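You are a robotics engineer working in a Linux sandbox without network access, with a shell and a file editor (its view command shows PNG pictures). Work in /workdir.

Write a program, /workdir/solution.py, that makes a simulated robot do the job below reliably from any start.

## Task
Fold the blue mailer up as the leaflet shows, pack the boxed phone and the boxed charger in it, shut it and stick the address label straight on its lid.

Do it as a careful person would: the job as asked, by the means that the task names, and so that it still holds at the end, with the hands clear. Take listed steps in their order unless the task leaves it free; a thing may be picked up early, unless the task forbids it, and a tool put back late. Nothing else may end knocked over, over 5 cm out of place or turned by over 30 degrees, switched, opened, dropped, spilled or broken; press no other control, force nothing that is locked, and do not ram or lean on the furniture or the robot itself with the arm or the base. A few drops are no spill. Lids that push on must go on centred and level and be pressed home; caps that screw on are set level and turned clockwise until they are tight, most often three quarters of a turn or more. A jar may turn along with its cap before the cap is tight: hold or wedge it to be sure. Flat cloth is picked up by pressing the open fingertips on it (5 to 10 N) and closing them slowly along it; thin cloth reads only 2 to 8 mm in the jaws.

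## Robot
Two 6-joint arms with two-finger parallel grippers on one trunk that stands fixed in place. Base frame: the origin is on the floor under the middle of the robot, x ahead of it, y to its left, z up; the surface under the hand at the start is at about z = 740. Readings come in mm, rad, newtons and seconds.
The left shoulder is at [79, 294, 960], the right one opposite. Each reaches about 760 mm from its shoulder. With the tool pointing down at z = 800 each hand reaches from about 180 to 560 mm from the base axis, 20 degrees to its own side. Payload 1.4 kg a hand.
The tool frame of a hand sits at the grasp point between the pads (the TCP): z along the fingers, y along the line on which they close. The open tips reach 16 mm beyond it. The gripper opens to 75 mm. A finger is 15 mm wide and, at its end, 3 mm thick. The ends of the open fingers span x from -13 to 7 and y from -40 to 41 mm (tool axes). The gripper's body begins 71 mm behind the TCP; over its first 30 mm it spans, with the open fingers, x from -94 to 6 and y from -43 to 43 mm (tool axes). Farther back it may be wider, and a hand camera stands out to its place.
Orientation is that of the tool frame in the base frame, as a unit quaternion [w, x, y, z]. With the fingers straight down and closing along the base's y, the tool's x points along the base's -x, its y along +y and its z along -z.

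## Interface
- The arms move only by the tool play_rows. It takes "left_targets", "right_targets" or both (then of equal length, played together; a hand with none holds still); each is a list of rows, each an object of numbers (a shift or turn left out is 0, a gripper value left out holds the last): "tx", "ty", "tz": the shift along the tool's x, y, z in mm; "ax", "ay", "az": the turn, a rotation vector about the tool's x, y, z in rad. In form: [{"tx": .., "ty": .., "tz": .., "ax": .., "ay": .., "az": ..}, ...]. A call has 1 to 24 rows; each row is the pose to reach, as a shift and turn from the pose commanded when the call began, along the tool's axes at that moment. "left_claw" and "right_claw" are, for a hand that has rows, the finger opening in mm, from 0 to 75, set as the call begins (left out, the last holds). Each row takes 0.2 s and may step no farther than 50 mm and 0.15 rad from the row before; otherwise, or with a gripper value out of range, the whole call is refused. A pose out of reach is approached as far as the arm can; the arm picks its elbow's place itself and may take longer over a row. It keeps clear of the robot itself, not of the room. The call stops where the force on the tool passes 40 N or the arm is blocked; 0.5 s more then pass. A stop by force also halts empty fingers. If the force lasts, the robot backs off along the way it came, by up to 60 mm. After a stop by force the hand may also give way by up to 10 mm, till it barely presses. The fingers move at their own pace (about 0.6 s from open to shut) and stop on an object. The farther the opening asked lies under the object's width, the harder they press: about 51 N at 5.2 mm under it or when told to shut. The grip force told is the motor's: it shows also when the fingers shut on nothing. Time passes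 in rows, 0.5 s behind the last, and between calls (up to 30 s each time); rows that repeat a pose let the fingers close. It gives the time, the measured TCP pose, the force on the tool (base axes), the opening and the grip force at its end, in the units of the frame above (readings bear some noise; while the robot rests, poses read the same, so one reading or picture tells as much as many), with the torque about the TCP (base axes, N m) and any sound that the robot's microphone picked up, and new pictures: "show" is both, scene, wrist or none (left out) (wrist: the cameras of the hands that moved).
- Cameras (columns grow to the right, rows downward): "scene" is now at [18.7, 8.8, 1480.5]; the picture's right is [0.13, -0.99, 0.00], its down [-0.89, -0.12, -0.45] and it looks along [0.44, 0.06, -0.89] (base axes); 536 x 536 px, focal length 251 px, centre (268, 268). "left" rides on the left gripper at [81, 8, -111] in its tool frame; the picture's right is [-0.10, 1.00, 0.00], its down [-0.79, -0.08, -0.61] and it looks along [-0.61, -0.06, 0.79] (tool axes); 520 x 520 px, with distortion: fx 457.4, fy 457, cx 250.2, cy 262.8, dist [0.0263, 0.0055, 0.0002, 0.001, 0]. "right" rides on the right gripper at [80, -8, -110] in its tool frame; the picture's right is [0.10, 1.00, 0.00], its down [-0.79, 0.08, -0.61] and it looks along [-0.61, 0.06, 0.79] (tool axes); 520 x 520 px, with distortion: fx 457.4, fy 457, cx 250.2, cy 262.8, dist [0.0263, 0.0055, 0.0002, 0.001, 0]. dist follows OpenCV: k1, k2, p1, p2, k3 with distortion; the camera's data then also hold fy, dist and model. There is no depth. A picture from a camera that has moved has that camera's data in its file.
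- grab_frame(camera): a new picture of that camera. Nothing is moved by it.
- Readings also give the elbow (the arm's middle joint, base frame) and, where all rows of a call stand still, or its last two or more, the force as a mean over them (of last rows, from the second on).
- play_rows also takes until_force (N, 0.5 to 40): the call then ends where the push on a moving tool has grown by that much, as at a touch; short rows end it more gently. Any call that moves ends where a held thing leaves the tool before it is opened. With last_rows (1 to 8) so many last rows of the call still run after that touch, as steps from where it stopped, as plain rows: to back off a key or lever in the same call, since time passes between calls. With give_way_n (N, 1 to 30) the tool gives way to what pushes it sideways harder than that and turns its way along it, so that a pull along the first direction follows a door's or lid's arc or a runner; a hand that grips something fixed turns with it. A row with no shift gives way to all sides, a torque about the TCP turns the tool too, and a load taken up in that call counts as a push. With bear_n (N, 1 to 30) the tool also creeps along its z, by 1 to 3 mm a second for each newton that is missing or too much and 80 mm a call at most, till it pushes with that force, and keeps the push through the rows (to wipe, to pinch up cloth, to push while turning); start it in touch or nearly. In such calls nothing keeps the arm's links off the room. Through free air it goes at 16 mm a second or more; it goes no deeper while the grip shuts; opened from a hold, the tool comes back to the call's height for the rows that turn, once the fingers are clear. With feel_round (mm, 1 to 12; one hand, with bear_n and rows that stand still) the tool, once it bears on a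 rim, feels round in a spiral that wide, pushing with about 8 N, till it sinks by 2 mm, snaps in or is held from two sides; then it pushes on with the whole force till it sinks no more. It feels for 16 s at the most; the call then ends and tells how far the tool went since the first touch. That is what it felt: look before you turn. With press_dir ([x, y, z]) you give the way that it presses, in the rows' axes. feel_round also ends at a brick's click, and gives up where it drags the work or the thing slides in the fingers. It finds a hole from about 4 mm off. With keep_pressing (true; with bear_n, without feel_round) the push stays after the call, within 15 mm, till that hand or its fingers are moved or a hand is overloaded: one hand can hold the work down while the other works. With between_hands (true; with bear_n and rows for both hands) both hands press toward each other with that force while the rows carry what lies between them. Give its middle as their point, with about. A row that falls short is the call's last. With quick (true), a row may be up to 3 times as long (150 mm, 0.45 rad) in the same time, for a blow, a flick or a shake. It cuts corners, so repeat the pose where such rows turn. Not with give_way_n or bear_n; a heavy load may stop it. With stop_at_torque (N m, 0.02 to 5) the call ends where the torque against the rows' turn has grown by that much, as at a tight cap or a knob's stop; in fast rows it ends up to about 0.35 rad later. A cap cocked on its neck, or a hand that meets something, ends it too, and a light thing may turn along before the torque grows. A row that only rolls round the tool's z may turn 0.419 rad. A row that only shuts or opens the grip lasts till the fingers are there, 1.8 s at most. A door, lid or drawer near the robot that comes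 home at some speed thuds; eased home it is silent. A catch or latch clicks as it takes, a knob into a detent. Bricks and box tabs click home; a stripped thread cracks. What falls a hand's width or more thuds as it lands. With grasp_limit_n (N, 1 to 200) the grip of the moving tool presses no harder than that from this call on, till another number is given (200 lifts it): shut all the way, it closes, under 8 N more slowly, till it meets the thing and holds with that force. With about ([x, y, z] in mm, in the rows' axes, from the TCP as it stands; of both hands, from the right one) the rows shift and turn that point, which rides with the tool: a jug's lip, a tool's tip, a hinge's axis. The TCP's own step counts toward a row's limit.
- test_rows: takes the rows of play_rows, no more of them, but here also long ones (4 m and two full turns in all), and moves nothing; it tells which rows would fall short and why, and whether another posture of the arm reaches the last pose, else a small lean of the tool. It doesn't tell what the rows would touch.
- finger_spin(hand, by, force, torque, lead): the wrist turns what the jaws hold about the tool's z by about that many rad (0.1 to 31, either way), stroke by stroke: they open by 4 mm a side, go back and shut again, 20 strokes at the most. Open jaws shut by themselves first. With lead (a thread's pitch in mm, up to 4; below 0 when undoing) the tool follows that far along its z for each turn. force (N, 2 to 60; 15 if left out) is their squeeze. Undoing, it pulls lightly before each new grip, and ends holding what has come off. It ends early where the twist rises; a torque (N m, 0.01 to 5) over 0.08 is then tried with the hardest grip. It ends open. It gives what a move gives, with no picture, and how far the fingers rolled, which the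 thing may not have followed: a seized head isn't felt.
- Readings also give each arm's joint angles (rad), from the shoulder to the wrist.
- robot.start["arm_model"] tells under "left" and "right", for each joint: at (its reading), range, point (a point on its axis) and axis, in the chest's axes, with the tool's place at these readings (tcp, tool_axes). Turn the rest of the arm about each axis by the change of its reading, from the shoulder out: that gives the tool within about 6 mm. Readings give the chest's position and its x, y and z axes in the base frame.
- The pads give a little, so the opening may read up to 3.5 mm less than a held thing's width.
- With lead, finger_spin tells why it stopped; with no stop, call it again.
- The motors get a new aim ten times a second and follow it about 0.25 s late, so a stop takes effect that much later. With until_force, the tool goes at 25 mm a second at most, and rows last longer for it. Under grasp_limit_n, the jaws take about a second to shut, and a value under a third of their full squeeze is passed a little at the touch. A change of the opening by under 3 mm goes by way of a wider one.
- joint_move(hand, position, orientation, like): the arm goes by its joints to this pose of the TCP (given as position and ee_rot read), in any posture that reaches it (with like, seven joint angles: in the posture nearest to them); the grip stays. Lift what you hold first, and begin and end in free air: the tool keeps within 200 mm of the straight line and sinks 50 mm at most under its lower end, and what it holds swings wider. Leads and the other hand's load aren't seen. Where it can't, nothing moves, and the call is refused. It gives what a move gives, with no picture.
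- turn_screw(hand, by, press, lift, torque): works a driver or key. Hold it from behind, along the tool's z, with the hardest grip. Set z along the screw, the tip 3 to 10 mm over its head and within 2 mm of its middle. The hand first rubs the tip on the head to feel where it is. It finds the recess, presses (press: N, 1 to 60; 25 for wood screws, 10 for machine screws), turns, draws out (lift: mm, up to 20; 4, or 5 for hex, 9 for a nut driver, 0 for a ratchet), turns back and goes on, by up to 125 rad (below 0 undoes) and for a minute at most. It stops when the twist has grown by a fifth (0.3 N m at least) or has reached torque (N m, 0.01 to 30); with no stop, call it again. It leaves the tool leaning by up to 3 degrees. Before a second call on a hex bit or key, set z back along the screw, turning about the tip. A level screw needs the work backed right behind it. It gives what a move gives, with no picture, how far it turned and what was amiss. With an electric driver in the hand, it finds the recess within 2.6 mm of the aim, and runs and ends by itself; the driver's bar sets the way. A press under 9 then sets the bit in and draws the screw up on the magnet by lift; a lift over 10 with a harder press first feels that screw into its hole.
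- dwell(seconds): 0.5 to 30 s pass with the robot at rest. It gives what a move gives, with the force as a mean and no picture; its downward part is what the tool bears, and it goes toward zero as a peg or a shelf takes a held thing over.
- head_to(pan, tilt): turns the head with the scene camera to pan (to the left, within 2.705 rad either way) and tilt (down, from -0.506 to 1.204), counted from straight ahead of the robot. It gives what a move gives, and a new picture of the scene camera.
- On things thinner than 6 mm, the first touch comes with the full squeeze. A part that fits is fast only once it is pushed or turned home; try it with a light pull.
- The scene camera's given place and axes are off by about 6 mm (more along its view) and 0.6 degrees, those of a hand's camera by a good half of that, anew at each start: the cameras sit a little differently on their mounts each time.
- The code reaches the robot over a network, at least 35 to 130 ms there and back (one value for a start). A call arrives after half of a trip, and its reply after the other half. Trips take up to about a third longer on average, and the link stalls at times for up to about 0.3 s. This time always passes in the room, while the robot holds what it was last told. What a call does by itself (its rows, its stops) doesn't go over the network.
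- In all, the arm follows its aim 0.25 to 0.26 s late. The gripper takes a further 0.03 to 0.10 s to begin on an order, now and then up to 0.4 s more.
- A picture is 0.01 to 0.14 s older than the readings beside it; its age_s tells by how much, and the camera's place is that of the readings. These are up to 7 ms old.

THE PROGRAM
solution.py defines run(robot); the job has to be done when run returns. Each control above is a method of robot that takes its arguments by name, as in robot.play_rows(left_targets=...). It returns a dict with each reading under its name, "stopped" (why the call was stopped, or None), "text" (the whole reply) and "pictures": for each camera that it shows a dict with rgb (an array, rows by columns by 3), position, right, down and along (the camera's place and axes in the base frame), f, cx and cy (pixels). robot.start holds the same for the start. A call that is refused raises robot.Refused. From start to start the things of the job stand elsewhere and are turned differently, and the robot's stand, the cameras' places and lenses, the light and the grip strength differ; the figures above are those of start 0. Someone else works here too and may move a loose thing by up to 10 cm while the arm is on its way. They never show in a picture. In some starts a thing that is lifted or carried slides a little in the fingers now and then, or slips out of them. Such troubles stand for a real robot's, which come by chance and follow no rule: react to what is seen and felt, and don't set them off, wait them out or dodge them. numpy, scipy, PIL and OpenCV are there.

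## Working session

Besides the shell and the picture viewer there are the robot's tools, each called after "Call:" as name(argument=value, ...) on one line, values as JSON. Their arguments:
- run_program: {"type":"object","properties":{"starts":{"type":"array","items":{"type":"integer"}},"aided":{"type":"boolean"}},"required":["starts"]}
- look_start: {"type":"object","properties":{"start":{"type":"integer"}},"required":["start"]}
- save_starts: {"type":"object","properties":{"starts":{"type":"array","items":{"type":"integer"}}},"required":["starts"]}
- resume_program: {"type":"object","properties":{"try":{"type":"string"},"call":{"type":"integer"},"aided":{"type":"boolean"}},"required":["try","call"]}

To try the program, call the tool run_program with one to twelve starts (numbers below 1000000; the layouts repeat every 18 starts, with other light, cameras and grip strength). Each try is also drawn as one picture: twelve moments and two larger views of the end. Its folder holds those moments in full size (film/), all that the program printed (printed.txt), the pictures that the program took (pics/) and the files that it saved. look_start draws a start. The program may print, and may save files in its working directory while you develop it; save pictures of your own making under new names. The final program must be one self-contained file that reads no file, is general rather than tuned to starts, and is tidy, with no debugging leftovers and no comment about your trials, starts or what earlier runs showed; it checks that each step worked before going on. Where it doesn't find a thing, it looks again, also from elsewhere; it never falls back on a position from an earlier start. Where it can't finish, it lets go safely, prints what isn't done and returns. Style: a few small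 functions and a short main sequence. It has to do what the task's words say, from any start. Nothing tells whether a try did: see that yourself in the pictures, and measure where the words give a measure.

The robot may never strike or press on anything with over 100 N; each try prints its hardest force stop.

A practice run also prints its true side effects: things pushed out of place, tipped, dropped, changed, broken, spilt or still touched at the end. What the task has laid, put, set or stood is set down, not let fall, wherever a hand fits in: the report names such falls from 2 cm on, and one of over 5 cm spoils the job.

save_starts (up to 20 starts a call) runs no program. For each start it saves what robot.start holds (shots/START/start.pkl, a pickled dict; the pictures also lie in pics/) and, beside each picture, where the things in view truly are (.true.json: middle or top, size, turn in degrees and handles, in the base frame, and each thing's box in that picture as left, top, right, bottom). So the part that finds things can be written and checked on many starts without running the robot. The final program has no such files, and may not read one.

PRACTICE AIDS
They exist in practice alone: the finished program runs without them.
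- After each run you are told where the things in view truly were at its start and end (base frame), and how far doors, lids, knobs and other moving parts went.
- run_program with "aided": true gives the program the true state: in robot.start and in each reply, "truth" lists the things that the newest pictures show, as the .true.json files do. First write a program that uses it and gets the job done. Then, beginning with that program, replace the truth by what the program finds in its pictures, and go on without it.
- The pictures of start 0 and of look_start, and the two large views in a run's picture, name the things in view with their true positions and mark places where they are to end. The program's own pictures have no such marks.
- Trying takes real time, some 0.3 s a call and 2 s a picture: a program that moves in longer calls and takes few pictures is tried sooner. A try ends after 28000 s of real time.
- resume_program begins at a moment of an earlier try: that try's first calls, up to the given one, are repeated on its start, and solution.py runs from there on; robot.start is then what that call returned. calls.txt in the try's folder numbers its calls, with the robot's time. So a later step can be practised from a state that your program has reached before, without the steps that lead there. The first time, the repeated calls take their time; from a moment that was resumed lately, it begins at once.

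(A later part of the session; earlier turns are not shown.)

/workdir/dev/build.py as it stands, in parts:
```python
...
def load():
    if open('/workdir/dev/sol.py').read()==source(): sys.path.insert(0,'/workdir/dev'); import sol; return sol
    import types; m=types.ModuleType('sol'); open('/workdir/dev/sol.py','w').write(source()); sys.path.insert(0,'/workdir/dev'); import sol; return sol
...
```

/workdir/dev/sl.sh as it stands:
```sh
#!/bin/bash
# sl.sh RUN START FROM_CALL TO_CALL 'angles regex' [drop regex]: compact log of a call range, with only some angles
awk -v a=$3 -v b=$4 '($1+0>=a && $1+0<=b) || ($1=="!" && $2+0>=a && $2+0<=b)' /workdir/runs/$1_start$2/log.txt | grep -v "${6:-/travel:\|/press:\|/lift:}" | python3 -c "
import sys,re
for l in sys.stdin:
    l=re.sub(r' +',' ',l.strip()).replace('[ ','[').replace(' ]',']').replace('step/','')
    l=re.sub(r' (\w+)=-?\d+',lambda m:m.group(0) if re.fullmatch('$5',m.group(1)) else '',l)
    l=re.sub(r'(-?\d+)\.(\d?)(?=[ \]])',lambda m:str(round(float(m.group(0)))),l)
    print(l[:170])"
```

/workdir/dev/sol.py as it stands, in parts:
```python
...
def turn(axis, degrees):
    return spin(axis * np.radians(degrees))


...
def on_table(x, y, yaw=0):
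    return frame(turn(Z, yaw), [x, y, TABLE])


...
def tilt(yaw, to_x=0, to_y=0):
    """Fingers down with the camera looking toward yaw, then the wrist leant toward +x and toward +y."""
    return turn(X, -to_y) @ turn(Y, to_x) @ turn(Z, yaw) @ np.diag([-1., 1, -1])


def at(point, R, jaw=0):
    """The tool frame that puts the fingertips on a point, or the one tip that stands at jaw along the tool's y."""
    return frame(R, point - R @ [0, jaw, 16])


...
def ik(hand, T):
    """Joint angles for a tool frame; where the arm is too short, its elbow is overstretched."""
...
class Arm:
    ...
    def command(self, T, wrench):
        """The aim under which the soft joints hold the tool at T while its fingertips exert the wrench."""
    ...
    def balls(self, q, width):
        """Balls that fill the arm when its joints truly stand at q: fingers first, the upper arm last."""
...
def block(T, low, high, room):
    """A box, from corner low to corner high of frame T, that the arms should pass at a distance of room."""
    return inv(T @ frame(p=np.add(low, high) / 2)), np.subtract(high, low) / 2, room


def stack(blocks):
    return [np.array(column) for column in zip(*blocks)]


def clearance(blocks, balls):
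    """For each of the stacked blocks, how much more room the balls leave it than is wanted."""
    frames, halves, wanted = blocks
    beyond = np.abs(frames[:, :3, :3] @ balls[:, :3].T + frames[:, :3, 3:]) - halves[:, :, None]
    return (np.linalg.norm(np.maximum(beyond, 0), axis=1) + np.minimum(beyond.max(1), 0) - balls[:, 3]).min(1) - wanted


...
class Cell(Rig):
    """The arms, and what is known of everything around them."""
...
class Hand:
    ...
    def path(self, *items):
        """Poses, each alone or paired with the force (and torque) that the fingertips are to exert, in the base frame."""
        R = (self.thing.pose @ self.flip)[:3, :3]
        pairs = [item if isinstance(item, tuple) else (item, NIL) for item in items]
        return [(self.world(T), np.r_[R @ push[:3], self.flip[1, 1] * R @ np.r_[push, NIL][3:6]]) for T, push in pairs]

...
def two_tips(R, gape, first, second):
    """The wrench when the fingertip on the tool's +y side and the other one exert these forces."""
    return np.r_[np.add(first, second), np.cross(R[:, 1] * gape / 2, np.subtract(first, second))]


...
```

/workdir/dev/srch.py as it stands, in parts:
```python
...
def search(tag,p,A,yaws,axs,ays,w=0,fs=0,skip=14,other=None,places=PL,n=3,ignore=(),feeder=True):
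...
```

```bash
cd /workdir; for s in 2 4; do awk '/=== 12/,0' runs/090_start$s/log.txt | grep "find\|TROUBLE\|TRACK\|MOVED\|set_down" | cut -c1-130 | head -14; done
```

```text
      find right charger [ 522.8 -197.6  740. ] 71 score 0.84
      find right charger [ 522.5 -198.6  740. ] 71 score 0.84
544 pack/set_down:1493           r [-3.  -2.3 32.9] e[ 0.  -2.3 -3.1] w45 g30 r3 | M[364 34 -1.8] rfe=89 lfe=89 lo=90 lt=85 F=83 l
545 pack/set_down:1494           r [-5.5 -1.6 25.7] e[-2.5 -1.6  0.7] w45 g30 r5 | M[364 34 -1.8] rfe=89 lfe=89 lo=90 lt=85 F=83 l
546 pack/set_down:1496           r [-6.1 -1.  26. ] e[-3.1 -1.   0. ] w56 g0 r7 | M[364 34 -1.8] rfe=89 lfe=89 lo=90 lt=85 F=83 li
547 pack/set_down:1497           r [-3.5  2.2 84.8] e[-0.5  2.2  0.8] w56 g0 r2 | M[364 34 -1.8] rfe=89 lfe=89 lo=90 lt=85 F=83 li
554   TRACK ['s', 'l', 'r'] err [1.5 0.1 0.4]  (0.6s)
      find scene charger [745.9 -59.1 740. ] -4 score 0.71
      find scene charger [363.9  47.2 762. ] 88 score 0.57
566   TRACK ['s', 'l', 'r'] err [1.8 0.2 0.4]  (0.5s)
      find scene charger [745.9 -59.1 740. ] -5 score 0.70
      find scene charger [364.1  45.2 762. ] 87 score 0.55
   TROUBLE a pose lies beyond the right arm
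578   TRACK ['s', 'l', 'r'] err [1.6 0.2 0.4]  (0.6s)
      find right charger [ 515.1 -330.8  740. ] 62 score 0.84
500 pack/set_down:1493           r [-3.8 -1.4 33.4] e[-0.8 -1.4 -2.6] w45 g34 r2 | M[374 25 -0.4] lfe=89 ri=94 F=83 rt=85 ro=90 rf
501 pack/set_down:1494           r [-6.3 -2.6 21.8] e[-3.3 -2.6 -3.2] w45 g34 r5 | M[374 25 -0.4] lfe=89 ri=94 F=83 rt=85 ro=90 rf
502 pack/set_down:1496           r [-5.5 -2.  24.4] e[-2.5 -2.  -1.6] w55 g0 r2 | M[374 25 -0.4] lfe=89 ri=94 F=83 rt=85 ro=90 rfe
503 pack/set_down:1497           r [-1.9  2.  84.5] e[1.1 2.  0.5] w55 g0 r2 | M[374 25 -0.4] lfe=89 ri=94 F=83 rt=85 ro=90 rfe=89
509   TRACK ['s', 'l', 'r'] err [1.1 -0.4 -0.3] ri:91/94 rt:88/85 lt:88/83 li:91/96 (0.6s)
      find scene charger [778.3 -92.8 740. ] -7 score 0.71
      find scene charger [372.5  40.3 762. ] 91 score 0.62
521   TRACK ['s', 'l', 'r'] err [1.1 -0.2 -0.2] ri:91/94 rt:88/85 lt:88/83 li:91/96 (0.6s)
      find scene charger [778.3 -92.8 740. ] -7 score 0.71
      find scene charger [372.5  40.5 762. ] 91 score 0.62
   TROUBLE a pose lies beyond the right arm
533   TRACK ['s', 'l', 'r'] err [1.4 -0.3 -0.3] ri:91/94 rt:88/85 lt:88/83 li:91/96 (0.5s)
      find scene charger [778.3 -92.8 740. ] -7 score 0.71
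```

```bash
cd /workdir; sed -n '/^class View/,/^def packed_pose/p' src/p3_see.py | sed -n '/def search\|def match\|def sweep\|def best/,/^class Edges/p;/^def panel_solids/,$p' | cut -c1-175; grep -h "find scene" runs/090_start*/log.txt | awk '{print $3}' | sort | uniq -c
```

```text
    def match(self, image, solids, guess, reach, turns, grain):
        """The pose near guess at which some convex solids best cover what is positive in an image, and how well (up to 1)."""
        eye, rim = apply(inv(guess), self.camera[:3, 3]), int(np.ceil(8 / grain))
        shadows = [[(eye + (points - eye) * eye[2] / (eye[2] - points[:, 2:]))[:, :2] / grain
                    for points in (solid @ turn(Z, yaw).T for solid in solids)] for yaw in turns]
        half, steps = int(max(np.abs(np.vstack(shadow)).max() for shadow in shadows)) + rim + 1, int(reach / grain)
        plan, best = self.plan(image, guess, half + steps, grain), []
        for yaw, shadow in zip(turns, shadows):
            shape = np.zeros((2 * half + 1,) * 2, np.float32)
            for points in shadow:
                cv2.fillConvexPoly(shape, cv2.convexHull(np.int32((points + half) * 16)), 1, shift=4)
            shape = 2 * shape - cv2.dilate(shape, np.ones((2 * rim + 1,) * 2))
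            _, score, _, spot = cv2.minMaxLoc(cv2.matchTemplate(plan, shape / np.abs(shape).sum(), cv2.TM_CCORR))
            best.append((guess @ frame(turn(Z, yaw), [*(np.array(spot) - steps) * grain, 0]), score))
        return max(best, key=lambda option: option[1])

    def cover(self, T, angles):
        """How much more card than table is seen where the mailer would be at T, in units of 200 square mm."""
        shape = np.zeros(self.card.shape, np.uint8)
        for solid in panel_solids(angles):
            cv2.fillPoly(shape, [np.int32(project(self.picture, apply(T, solid)).clip(-2000, 2000) * 16)], 1, shift=4)
        return cv2.mean(self.card - self.table, shape)[0] * cv2.countNonZero(shape) * (T[:3, 3] @ T[:3, 3]) / self.picture['f'] ** 2 / 200

    def reach(self, steps):
        """About so many pixels of the head camera, in those of this one."""
        return steps if self.name == 'scene' else 3 * steps - 2

    def edges(self, T, angles, reach):
        """Seek the card's edges within reach pixels of where they are with the mailer at T, in the camera's frame."""
        frames = panel_frames(angles)
        seen, away, plain = visible_edges(frames, angles, inv(T)[:3, 3])
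        spot, outward, onward = (project(self.picture, carried((T @ frames)[EDGE_PANEL[seen]], EDGE_POINT[seen] + step))
                                 for step in (NIL, away, np.cross(EDGE_NORMAL[seen], Z)))
        across = (onward - spot)[:, ::-1] * [1, -1]
        across *= np.sign((across * (outward - spot)).sum(1, keepdims=True)) / (np.linalg.norm(across, axis=1, keepdims=True) + 1e-9)
        keep = np.flatnonzero(((spot > 4) & (spot < len(self.blue) - 5)).all(1))
        if not len(keep):
            return Edges(self, seen[keep], spot[keep], across[keep], 0)
        offsets = np.arange(-reach - 2, reach + 3)
        line = spot[keep, None] + across[keep, None] * offsets[:, None]
        blue, card, arm = (sample(image, line) for image in (self.blue, self.card, self.arm))
        drop = blue[:, :-2] - blue[:, 2:]
        strength = np.maximum(drop, -drop / 2)[:, 1:-1] / (np.maximum(blue[:, :-4], blue[:, 4:]).clip(0) + 10)
        strength *= (card[:, :-4] > .5) & (arm[:, 2:-2] < .5) & (np.abs(drop[:, 1:-1]) >= np.abs([drop[:, :-2], drop[:, 2:]]).max(0))
        rows, peak = np.arange(len(keep)), (strength * (1 - np.abs(offsets[2:-2]) / (2 * reach + 1))).argmax(1)
        before, top, after = (drop[rows, peak + k] for k in range(3))
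        offset = peak - reach + np.clip((after - before) / (2 * (2 * top - before - after) + 1e-9), -.5, .5)
        found = strength[rows, peak] > .15
        support = plain[keep] @ (np.minimum(strength[rows, peak] / .4, 1) - .45 * (arm[:, reach + 2] < .5))
        pixels = spot[keep] + across[keep] * offset[:, None]
        return Edges(self, seen[keep][found], pixels[found], across[keep][found], support)


class Edges:
def panel_solids(angles):
    return [apply(T, np.c_[outline, np.full(len(outline), 2)]) for T, (*_, outline) in zip(folded(angles).values(), PANELS.values())]


def match_mailer(view, angles, guess, reach, turns):
def match_mailer(view, angles, guess, reach, turns):
    return view.match(view.card - view.table, panel_solids(angles), guess, reach, turns, 4)
    return view.match(view.card - view.table, panel_solids(angles), guess, reach, turns, 4)




def match_thing(view, thing, guess, reach, turns, grain):
def match_thing(view, thing, guess, reach, turns, grain):
    image = {'phone': view.green + view.white / 2 - view.table - view.card,
    image = {'phone': view.green + view.white / 2 - view.table - view.card,
             'charger': view.white + view.orange - view.green - view.table - view.card,
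             'charger': view.white + view.orange - view.green - view.table - view.card,
             'label': 2 * cv2.morphologyEx(view.white, cv2.MORPH_CLOSE, np.ones((3, 3))) - 1}[thing.name]
             'label': 2 * cv2.morphologyEx(view.white, cv2.MORPH_CLOSE, np.ones((3, 3))) - 1}[thing.name]
    corners = np.array([[x, y, z] for x in (-.5, .5) for y in (-.5, .5) for z in (0, 1)]) * thing.size
    corners = np.array([[x, y, z] for x in (-.5, .5) for y in (-.5, .5) for z in (0, 1)]) * thing.size
    return view.match(image, [corners], guess, reach, turns, grain)
    return view.match(image, [corners], guess, reach, turns, grain)




def find_thing(view, thing, guess, reach, turned):
def find_thing(view, thing, guess, reach, turned):
    """The pose of a good or the label within reach of a guess, and how well it fits."""
    """The pose of a good or the label within reach of a guess, and how well it fits."""
    pose, _ = match_thing(view, thing, guess, reach, range(-turned, turned + 1, 10), 4)
    pose, _ = match_thing(view, thing, guess, reach, range(-turned, turned + 1, 10), 4)
    pose, _ = match_thing(view, thing, pose, 12, range(-12, 13, 3), 2)
    pose, _ = match_thing(view, thing, pose, 12, range(-12, 13, 3), 2)
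    return match_thing(view, thing, pose, 4, range(-3, 4), 1 if view.name == 'scene' else .5)
    return match_thing(view, thing, pose, 4, range(-3, 4), 1 if view.name == 'scene' else .5)




def find_closely(cell, thing, hand):
def find_closely(cell, thing, hand):
    """Find a thing anew with a hand's camera; returns how far it lies from where it was thought to be."""
    """Find a thing anew with a hand's camera; returns how far it lies from where it was thought to be."""
    pose, score = find_thing(View(cell, hand), thing, thing.pose, 130, 40)
    pose, score = find_thing(View(cell, hand), thing, thing.pose, 130, 40)
    if score < .4:
    if score < .4:
        raise Trouble(f'the {thing.name} is not where it was')
        raise Trouble(f'the {thing.name} is not where it was')
    moved, thing.pose = gap(pose, thing.pose) @ [1, 60], pose
    moved, thing.pose = gap(pose, thing.pose) @ [1, 60], pose
    return moved
    return moved




def find_room(cell, view):
def find_room(cell, view):
    """Measure the table's corner, its front edge and the foot of the leaflet that stands across the corner."""
    """Measure the table's corner, its front edge and the foot of the leaflet that stands across the corner."""
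    middle = on_table(*cell.mailer.pose[:2, 3])
    middle = on_table(*cell.mailer.pose[:2, 3])
    plan = view.plan(view.table + view.card, middle, 130, 5) > .5
    plan = view.plan(view.table + view.card, middle, 130, 5) > .5
    plan = cv2.morphologyEx(cv2.morphologyEx(np.uint8(plan), cv2.MORPH_CLOSE, np.ones((3, 3))), cv2.MORPH_OPEN, np.ones((7, 7)))
    plan = cv2.morphologyEx(cv2.morphologyEx(np.uint8(plan), cv2.MORPH_CLOSE, np.ones((3, 3))), cv2.MORPH_OPEN, np.ones((7, 7)))
    parts = cv2.connectedComponents(plan)[1]
    parts = cv2.connectedComponents(plan)[1]
    y, x = (np.array(np.nonzero(parts == parts[130, 130])) - 130) * 5 + middle[1::-1, 3:]
    y, x = (np.array(np.nonzero(parts == parts[130, 130])) - 130) * 5 + middle[1::-1, 3:]
    left, right = np.percentile(x + y, 99.8), np.percentile(x - y, 99.8)
    left, right = np.percentile(x + y, 99.8), np.percentile(x - y, 99.8)
    cell.corner, cell.front = ((left + right) / 2, (left - right) / 2), np.percentile(x, 1)
    cell.corner, cell.front = ((left + right) / 2, (left - right) / 2), np.percentile(x, 1)
    cell.leaflet = np.median([x[np.abs(y - cell.corner[1] - side) < 10].max() for side in range(-100, 101, 20)])
    cell.leaflet = np.median([x[np.abs(y - cell.corner[1] - side) < 10].max() for side in range(-100, 101, 20)])




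def packed_pose(box, good, yaw=90):
def packed_pose(box, good, yaw=90):
     70 charger
     24 label
     51 phone
```

```bash
cd /workdir; for s in 0 2 10 12 17; do echo "-- $s"; awk '/=== 0/,/=== 1 /' runs/090_start$s/log.txt | grep "slide_mailer\|TRACK\|slide_good:.*e\[" | grep -v "/travel\|/approach" | python3 -c "
import sys,re
out=[]
for l in sys.stdin:
    M=re.search(r'M\[([^\]]*)\]',l)
    if 'slide_good' in l:
        if not out or out[-1]!='good': out.append('good')
    elif 'TRACK' in l: 
        if not out or out[-1]!='T': out.append('T')
    elif M and (not out or out[-1]!='['+M[1]+']'): out.append('['+M[1]+']')
print(' '.join(out))"; done
```

```text
-- 0
T
-- 2
T good T good T [428 134 17.0] [428 131 17.0] [397 33 7.4] [397 33 7.0] T [397 33 7.0] [397 34 7.0] [382 35 3.0] [361 36 -2.0] [370 37 0.0] T
-- 10
T good T [416 26 18.0] [415 28 18.0] [369 10 2.0] [370 9 1.0] [380 8 -2.0] T
-- 12
T good T [390 119 28.0] [393 114 29.0] [380 43 5.0] [382 42 4.0] [405 30 -4.0] [399 31 -2.0] T [399 31 -2.0] [398 34 -3.0] [379 38 0.0] [366 41 0.0] [367 41 0.0] T
-- 17
T good T good T [362 111 -16.0] [361 108 -16.0] [368 45 -4.0] [371 40 -2.0] [361 39 1.0] [362 39 1.0] T [359 39 1.0] [359 41 1.0] [361 41 1.0] [364 41 2.0] [368 41 1.0] [369 41 1.0] T
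```

```bash
cd /workdir; grep -n -m3 -B4 "TROUBLE" runs/090_start15/log.txt | head -7 | cut -c1-420; echo; bash dev/sl.sh 090 16 175 232 'F|B|Lid|Tk|lw|rw' '/travel:\|/lift:\|/press:' | cut -c1-125
```

```text
62-105 travel/travel:472            l [-84.6  46.5  23.3] e[-3.1  1.5 -2.4] w75 g0 r4 | M[324 35 2.5] 
63-107   TRACK ['s', 'l'] err [0.6 1.1 -0.1]  (0.5s)
64-109 pry_front/press:531          l [-81.3  42.2   6.7] e[ 0.2 -2.8 -0.1] w75 g0 r4 | M[324 35 2.5] 
65-   ! 110 ["left hand out of reach, approached as far as the arm can: row 6 (row 6: the arm would meet the robot's body; short by 8.0 mm and 0.017 rad)"]
66:   TROUBLE an arm could not reach
--
72-121   TRACK ['s', 'l'] err [0.6 1.0 -0.1]  (0.5s)

175 TRACK ['s', 'l', 'r'] err [0 0 0] F:23/22 (1.6s)
179 TRACK ['s', 'r'] err [0 0 0] (0.6s)
181 raise_back:1124 r [-64 -1 35] e[-2 -1 -2] w75 g0 r8 | M[390 -16 3] F=20
182 raise_back:1125 r [-67 0 13] e[-4 0 1] w74 g0 r15 | M[390 -16 3] t13 F=13
186 raise_back:1127 l [231 104 9] e[-2 -2 -2] w0 g41 r3 | M[390 -16 3] t13 F=13
187 raise_back:1128 l [232 58 16] e[2 4 -3] w0 g41 r9 | M[390 -17 2] t13 F=13
188 raise_back:1129 r [-68 0 5] e[-6 0 -2] w74 g0 r22 | M[392 -17 2] F=9 B=11 Lid=7
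189 raise_back:1130 l [60 46 165] e[-5 1 -6] w0 g41 r3 | M[394 -22 -1] F=9 B=88 Lid=7 Tk=-4
190 raise_back:1131 l [206 46 88] e[-1 1 -1] w0 g40 r2 | M[394 -22 -1] F=9 B=38
210 TRACK ['s', 'l'] err [0 -2 0] F:14/16 B:37/38 ro:-3/-0 rt:3/-0 (3.3s)
213 fold_back:1191 l [214 46 78] e[0 0 2] w0 g38 r9 | M[389 -27 -3] t1 F=16 B=38
215 fold_back:1192 l [-2 27 91] e[-13 4 -11] w0 g37 r7 | M[346 -26 8] F=16 B=95 Lid=4
216 fold_back:1193 l [9 12 69] e[-6 -8 23] w0 g38 r9 | M[333 -28 12] t1 F=16 B=84 Lid=5
217 fold_back/bear_down:1075 l [-2 10 73] e[-10 -2 4] w0 g38 r9 | M[333 -28 12] t3 F=16 B=90 Tk=-2
218 fold_back/bear_down:1075 l [-24 14 67] e[-22 4 -5] w0 g38 r14 | M[332 -28 12] t2 F=16 B=108 Lid=-14 Tk=-11
219 fold_back/bear_down:1075 l [-55 22 51] e[-32 8 -16] w0 g37 r11 | M[331 -28 12] F=16 B=138 Lid=-45 Tk=-12
220 fold_back/bear_down:1075 l [-62 21 43] e[-7 0 -8] w0 g37 r14 | M[331 -28 12] F=16 B=143 Lid=-46 Tk=-12
221 fold_back:1195 l [-56 14 48] e[6 -7 5] w0 g37 r7 | M[331 -28 13] F=16 B=142 Lid=-47 Tk=-8
222 fold_back:1196 l [90 47 170] e[1 2 -1] w0 g38 r16 | M[331 -28 13] F=16 B=76 Lid=-19
226 TRACK ['s', 'l'] err [-1 -2 -1] B:68/76 Lid:-6/-19 (1.8s)
```

```bash
cd /workdir; bash dev/sl.sh 090 16 191 212 'F|B' 'xxxx' | cut -c1-110 | grep -v TRACK; cd dev; python3 -c "import build; build.load()"; cat > /tmp/t.py <<'EOF'
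import sys; sys.path.insert(0,'/workdir/dev')
from sol import *
import pickle
def recs(p):
    with open(p,'rb') as f:
        while f.peek(1): yield pickle.load(f)
st=next(recs('/workdir/runs/090_start15/states.pkl'))
class R: start=st['start']
c=Cell(R); d=pickle.loads(st['cell']); arm=c.arms['left']; arm.__dict__.update(d['arms']['left'])
plate=stack([block(np.eye(4), [-77, -420, 815], [162, 420, 858], 0)])
print(d['leaflet'],d['front'],d['corner'])
for x in (308,324,335):
  for y0 in (45,0):
    M=on_table(x,35,2.5); Rr=tilt(-90,-3.5); T=M@at(np.array([-114.6+70.5,y0,3]),Rr,37.5); w=two_tips(Rr,63,-17*Z,-4*turn(Y,-3.5)@Z)
    out=[]
    for f in (0,.4,.8,1):
        A=arm.command(T,w*f); b=arm.balls(ik('left',A),75); cl=[clearance(plate,b[k:k+1])[0] for k in range(len(b))]; out.append(f'{min(cl):.0f}#{np.argmin(cl)}')
    print(x,y0,out,len(b))
EOF
python3 /tmp/t.py
```

```text
191 raise_back/lift:541 r [-64 -6 29] e[3 -2 0] w74 g0 r4 | M[392 -23 -1] F=15 B=38
192 travel/travel:471 r [-3 -187 32] e[-1 -4 0] w74 g0 r5 | M[392 -23 -1] F=15 B=38
193 travel/travel:472 r [0 -208 33] e[0 -3 0] w70 g0 r4 | M[392 -23 -1] F=15 B=38
195 raise_back/press:531 r [-2 -206 9] e[-2 -1 0] w70 g0 r5 | M[392 -23 -1] F=15 B=37
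196 raise_back/press:532 r [-8 -208 -2] e[-8 -3 -5] w69 g0 r17 | M[391 -24 -1] F=15 B=36
197 raise_back/press:536 r [-1 -207 15] e[-1 -2 0] w70 g0 r3 | M[391 -24 -1] F=15 B=36
199 raise_back/press:531 r [-1 -206 9] e[-1 -1 0] w70 g0 r5 | M[391 -24 -1] F=15 B=36
200 raise_back/press:532 r [-10 -208 -2] e[-10 -4 -5] w69 g0 r15 | M[391 -25 -2] F=15 B=36
201 raise_back/press:536 r [1 -206 15] e[1 -1 0] w70 g0 r5 | M[391 -25 -2] F=15 B=36
203 raise_back/press:531 r [-1 -206 8] e[-1 -1 -1] w70 g0 r2 | M[391 -25 -2] F=15 B=36
204 raise_back/press:532 r [-8 -207 -1] e[-8 -2 -4] w69 g0 r15 | M[390 -25 -2] F=15 B=36
205 raise_back/press:536 r [0 -206 15] e[0 -1 0] w70 g0 r5 | M[390 -25 -2] F=15 B=36
206 raise_back/press:538 r [-11 -208 -2] e[-11 -3 -5] w69 g0 r16 | M[389 -26 -2] F=15 B=36
207 stand_by/travel:471 l [164 133 148] e[-4 -2 -2] w0 g41 r9 | M[389 -26 -3] F=15 B=38
208 stand_by/travel:472 l [28 189 234] e[0 -2 0] w75 g0 r4 | M[389 -27 -2] F=16 B=38
212 travel/travel:472 l [213 104 78] e[-1 -3 1] w0 g38 r14 | M[389 -27 -3] F=16 B=38
596.6679580703603 191.66795807036033 (np.float64(906.6679580703603), np.float64(69.98512692543954))
308 45 ['-3#29', '-7#29', '-11#29', '-8#29'] 50
308 0 ['2#29', '-4#29', '-6#29', '-2#29'] 50
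324 45 ['17#29', '14#29', '8#29', '5#29'] 50
324 0 ['19#29', '11#29', '7#29', '7#29'] 50
335 45 ['28#29', '25#29', '18#29', '15#29'] 50
335 0 ['30#29', '21#29', '17#29', '16#29'] 50
```

```bash
cd /workdir; bash dev/sl.sh 090 9 444 478 'F|B|rbe|rw|Lid' '/travel:\|/lift:' | cut -c1-118; echo; grep -h "raise_back/press:532" runs/090_start*/log.txt | sed 's/.*e\[/e[/; s/|.*M\[/M[/; s/\] [Ft].*//' | tr -s ' ' | tr '\n' ';' | cut -c1-1100
```

```text
444 TRACK ['s', 'r'] err [5 2 0] F:84/83 rt:4/-0 rfe:80/83 li:4/-0 (1.5s)
446 fold_ear/right_wall:1232 r [54 -123 120] e[0 -1 -2] w0 g47 r11 | M[365 -18 3] rw=14 rbe=-8 F=83 B=89
447 fold_ear/right_wall:1233 r [72 -164 134] e[0 -2 -2] w0 g46 r3 | M[365 -18 3] rbe=-8 F=83 B=83
! 448 ['the right forearm leant on something, up to 4 N']
! 449 ['the right forearm leant on something, up to 7 N']
450 fold_ear:1216 r [89 -114 7] e[8 1 -13] w0 g46 r1 | M[365 -18 3] rbe=-8 F=83 B=83
451 fold_ear:1217 r [79 -126 18] e[10 -4 -2] w0 g46 r9 | M[365 -18 3] rbe=25 F=83 B=83
452 fold_ear/follow:546 r [63 -126 31] e[10 -1 11] w0 g46 r3 | M[365 -18 3] rbe=17 F=83 B=81
453 fold_ear/follow:546 r [38 -128 25] e[-15 -2 5] w0 g46 r15 | M[365 -18 3] rbe=17 F=83 B=81
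454 fold_ear/follow:546 r [42 -130 11] e[-10 -5 -9] w0 g46 r10 | M[365 -18 3] rbe=16 F=83 B=80
455 fold_ear/follow:546 r [23 -125 12] e[-12 -5 -10] w0 g46 r10 | M[366 -18 3] rbe=27 F=83 B=66
456 fold_ear/follow:546 r [38 -113 40] e[2 7 17] w0 g46 r3 | M[367 -18 4] rbe=17 F=83 B=60
457 fold_ear/follow:546 r [46 -125 25] e[11 -5 3] w0 g46 r3 | M[367 -18 4] rbe=8 F=83 B=61
458 fold_ear/follow:546 r [22 -106 25] e[-4 3 0] w0 g46 r7 | M[367 -18 4] rbe=12 F=83 B=61
459 fold_ear/follow:546 r [21 -92 29] e[-3 3 2] w0 g46 r4 | M[367 -18 4] rbe=12 F=83 B=61
460 fold_ear:1220 r [45 -64 25] e[3 -1 -2] w0 g46 r4 | M[367 -18 4] rbe=12 F=83 B=61
461 fold_ear:1221 r [4 -86 71] e[2 -3 -1] w0 g45 r6 | M[367 -18 4] rbe=12 F=76 B=61
465 fold_ear/right_wall:1232 r [56 -123 120] e[2 -1 -2] w0 g46 r8 | M[367 -18 4] rw=17 rbe=12 F=76 B=90
466 fold_ear/right_wall:1233 r [72 -163 135] e[0 -1 -2] w0 g46 r3 | M[367 -18 4] rw=3 rbe=12 F=76 B=83
470 TRACK ['s', 'r'] err [4 1 0] rbe:13/12 rt:4/0 B:83/83 li:4/-0 (1.7s)
! 473 ['stopped in row 4 (right hand): the force on the tool passed its limit at 40 N (the readings are from after the
! 475 ['stopped in row 1 (right hand): the force on the tool passed its limit at 40 N (the readings are from after the
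476 fold_ear:1216 r [90 -126 1] e[10 -11 -19] w0 g0 r21 | M[369 -20 4] rw=3 rbe=12 F=76 B=82
477 fold_ear:1217 r [94 -124 12] e[24 -1 -8] w0 g0 r7 | M[369 -20 4] rw=3 rbe=17 F=76 B=82
478 fold_ear/follow:546 r [67 -130 32] e[14 -4 12] w0 g0 r11 | M[367 -20 3] rw=3 rbe=17 F=76 B=81

e[-1.6 -4.3 0.8] w70 g0 r20 M[370 37 2.0;e[-5.1 -2.2 -1.9] w70 g0 r18 M[376 2 -3.0;e[-4.1 -5.5 -0.5] w70 g0 r19 M[386 33 1.0;e[-8.1 -4.3 -0.5] w70 g0 r21 M[386 33 1.0;e[-5.1 -3.5 -0.5] w70 g0 r20 M[386 33 1.0;e[-5.3 -1.2 -0.2] w70 g0 r18 M[364 39 -1.0;e[-1.8 -5. -1.6] w70 g0 r18 M[379 35 -1.0;e[-8.1 -2.7 -5.1] w69 g0 r17 M[391 -24 -1.0;e[-9.8 -3.5 -4.7] w69 g0 r15 M[391 -25 -2.0;e[-7.8 -2.3 -4.4] w69 g0 r15 M[390 -25 -2.0;e[ 0.5 -2.3 0.9] w70 g0 r19 M[369 36 -2.0;e[-2.7 -3.2 0.4] w70 g0 r22 M[362 37 -1.0;e[-5.6 -1.7 -1.6] w70 g0 r18 M[377 25 0.0;e[-2.4 -3.5 1.7] w70 g0 r21 M[371 13 -5.0;e[ 1.8 -3.1 2.8] w70 g0 r23 M[340 -23 -1.0;
```

```bash
cd /workdir; ls; wc -l src/*
```

```text
dev
pics
runs
shots
solution.py
src
start0
v
      0 src/__pycache__
    300 src/p1_arm.py
    252 src/p2_world.py
    430 src/p3_see.py
    428 src/p4_fold.py
    209 src/p5_pack.py
    154 src/p6_main.py
   1773 total
```

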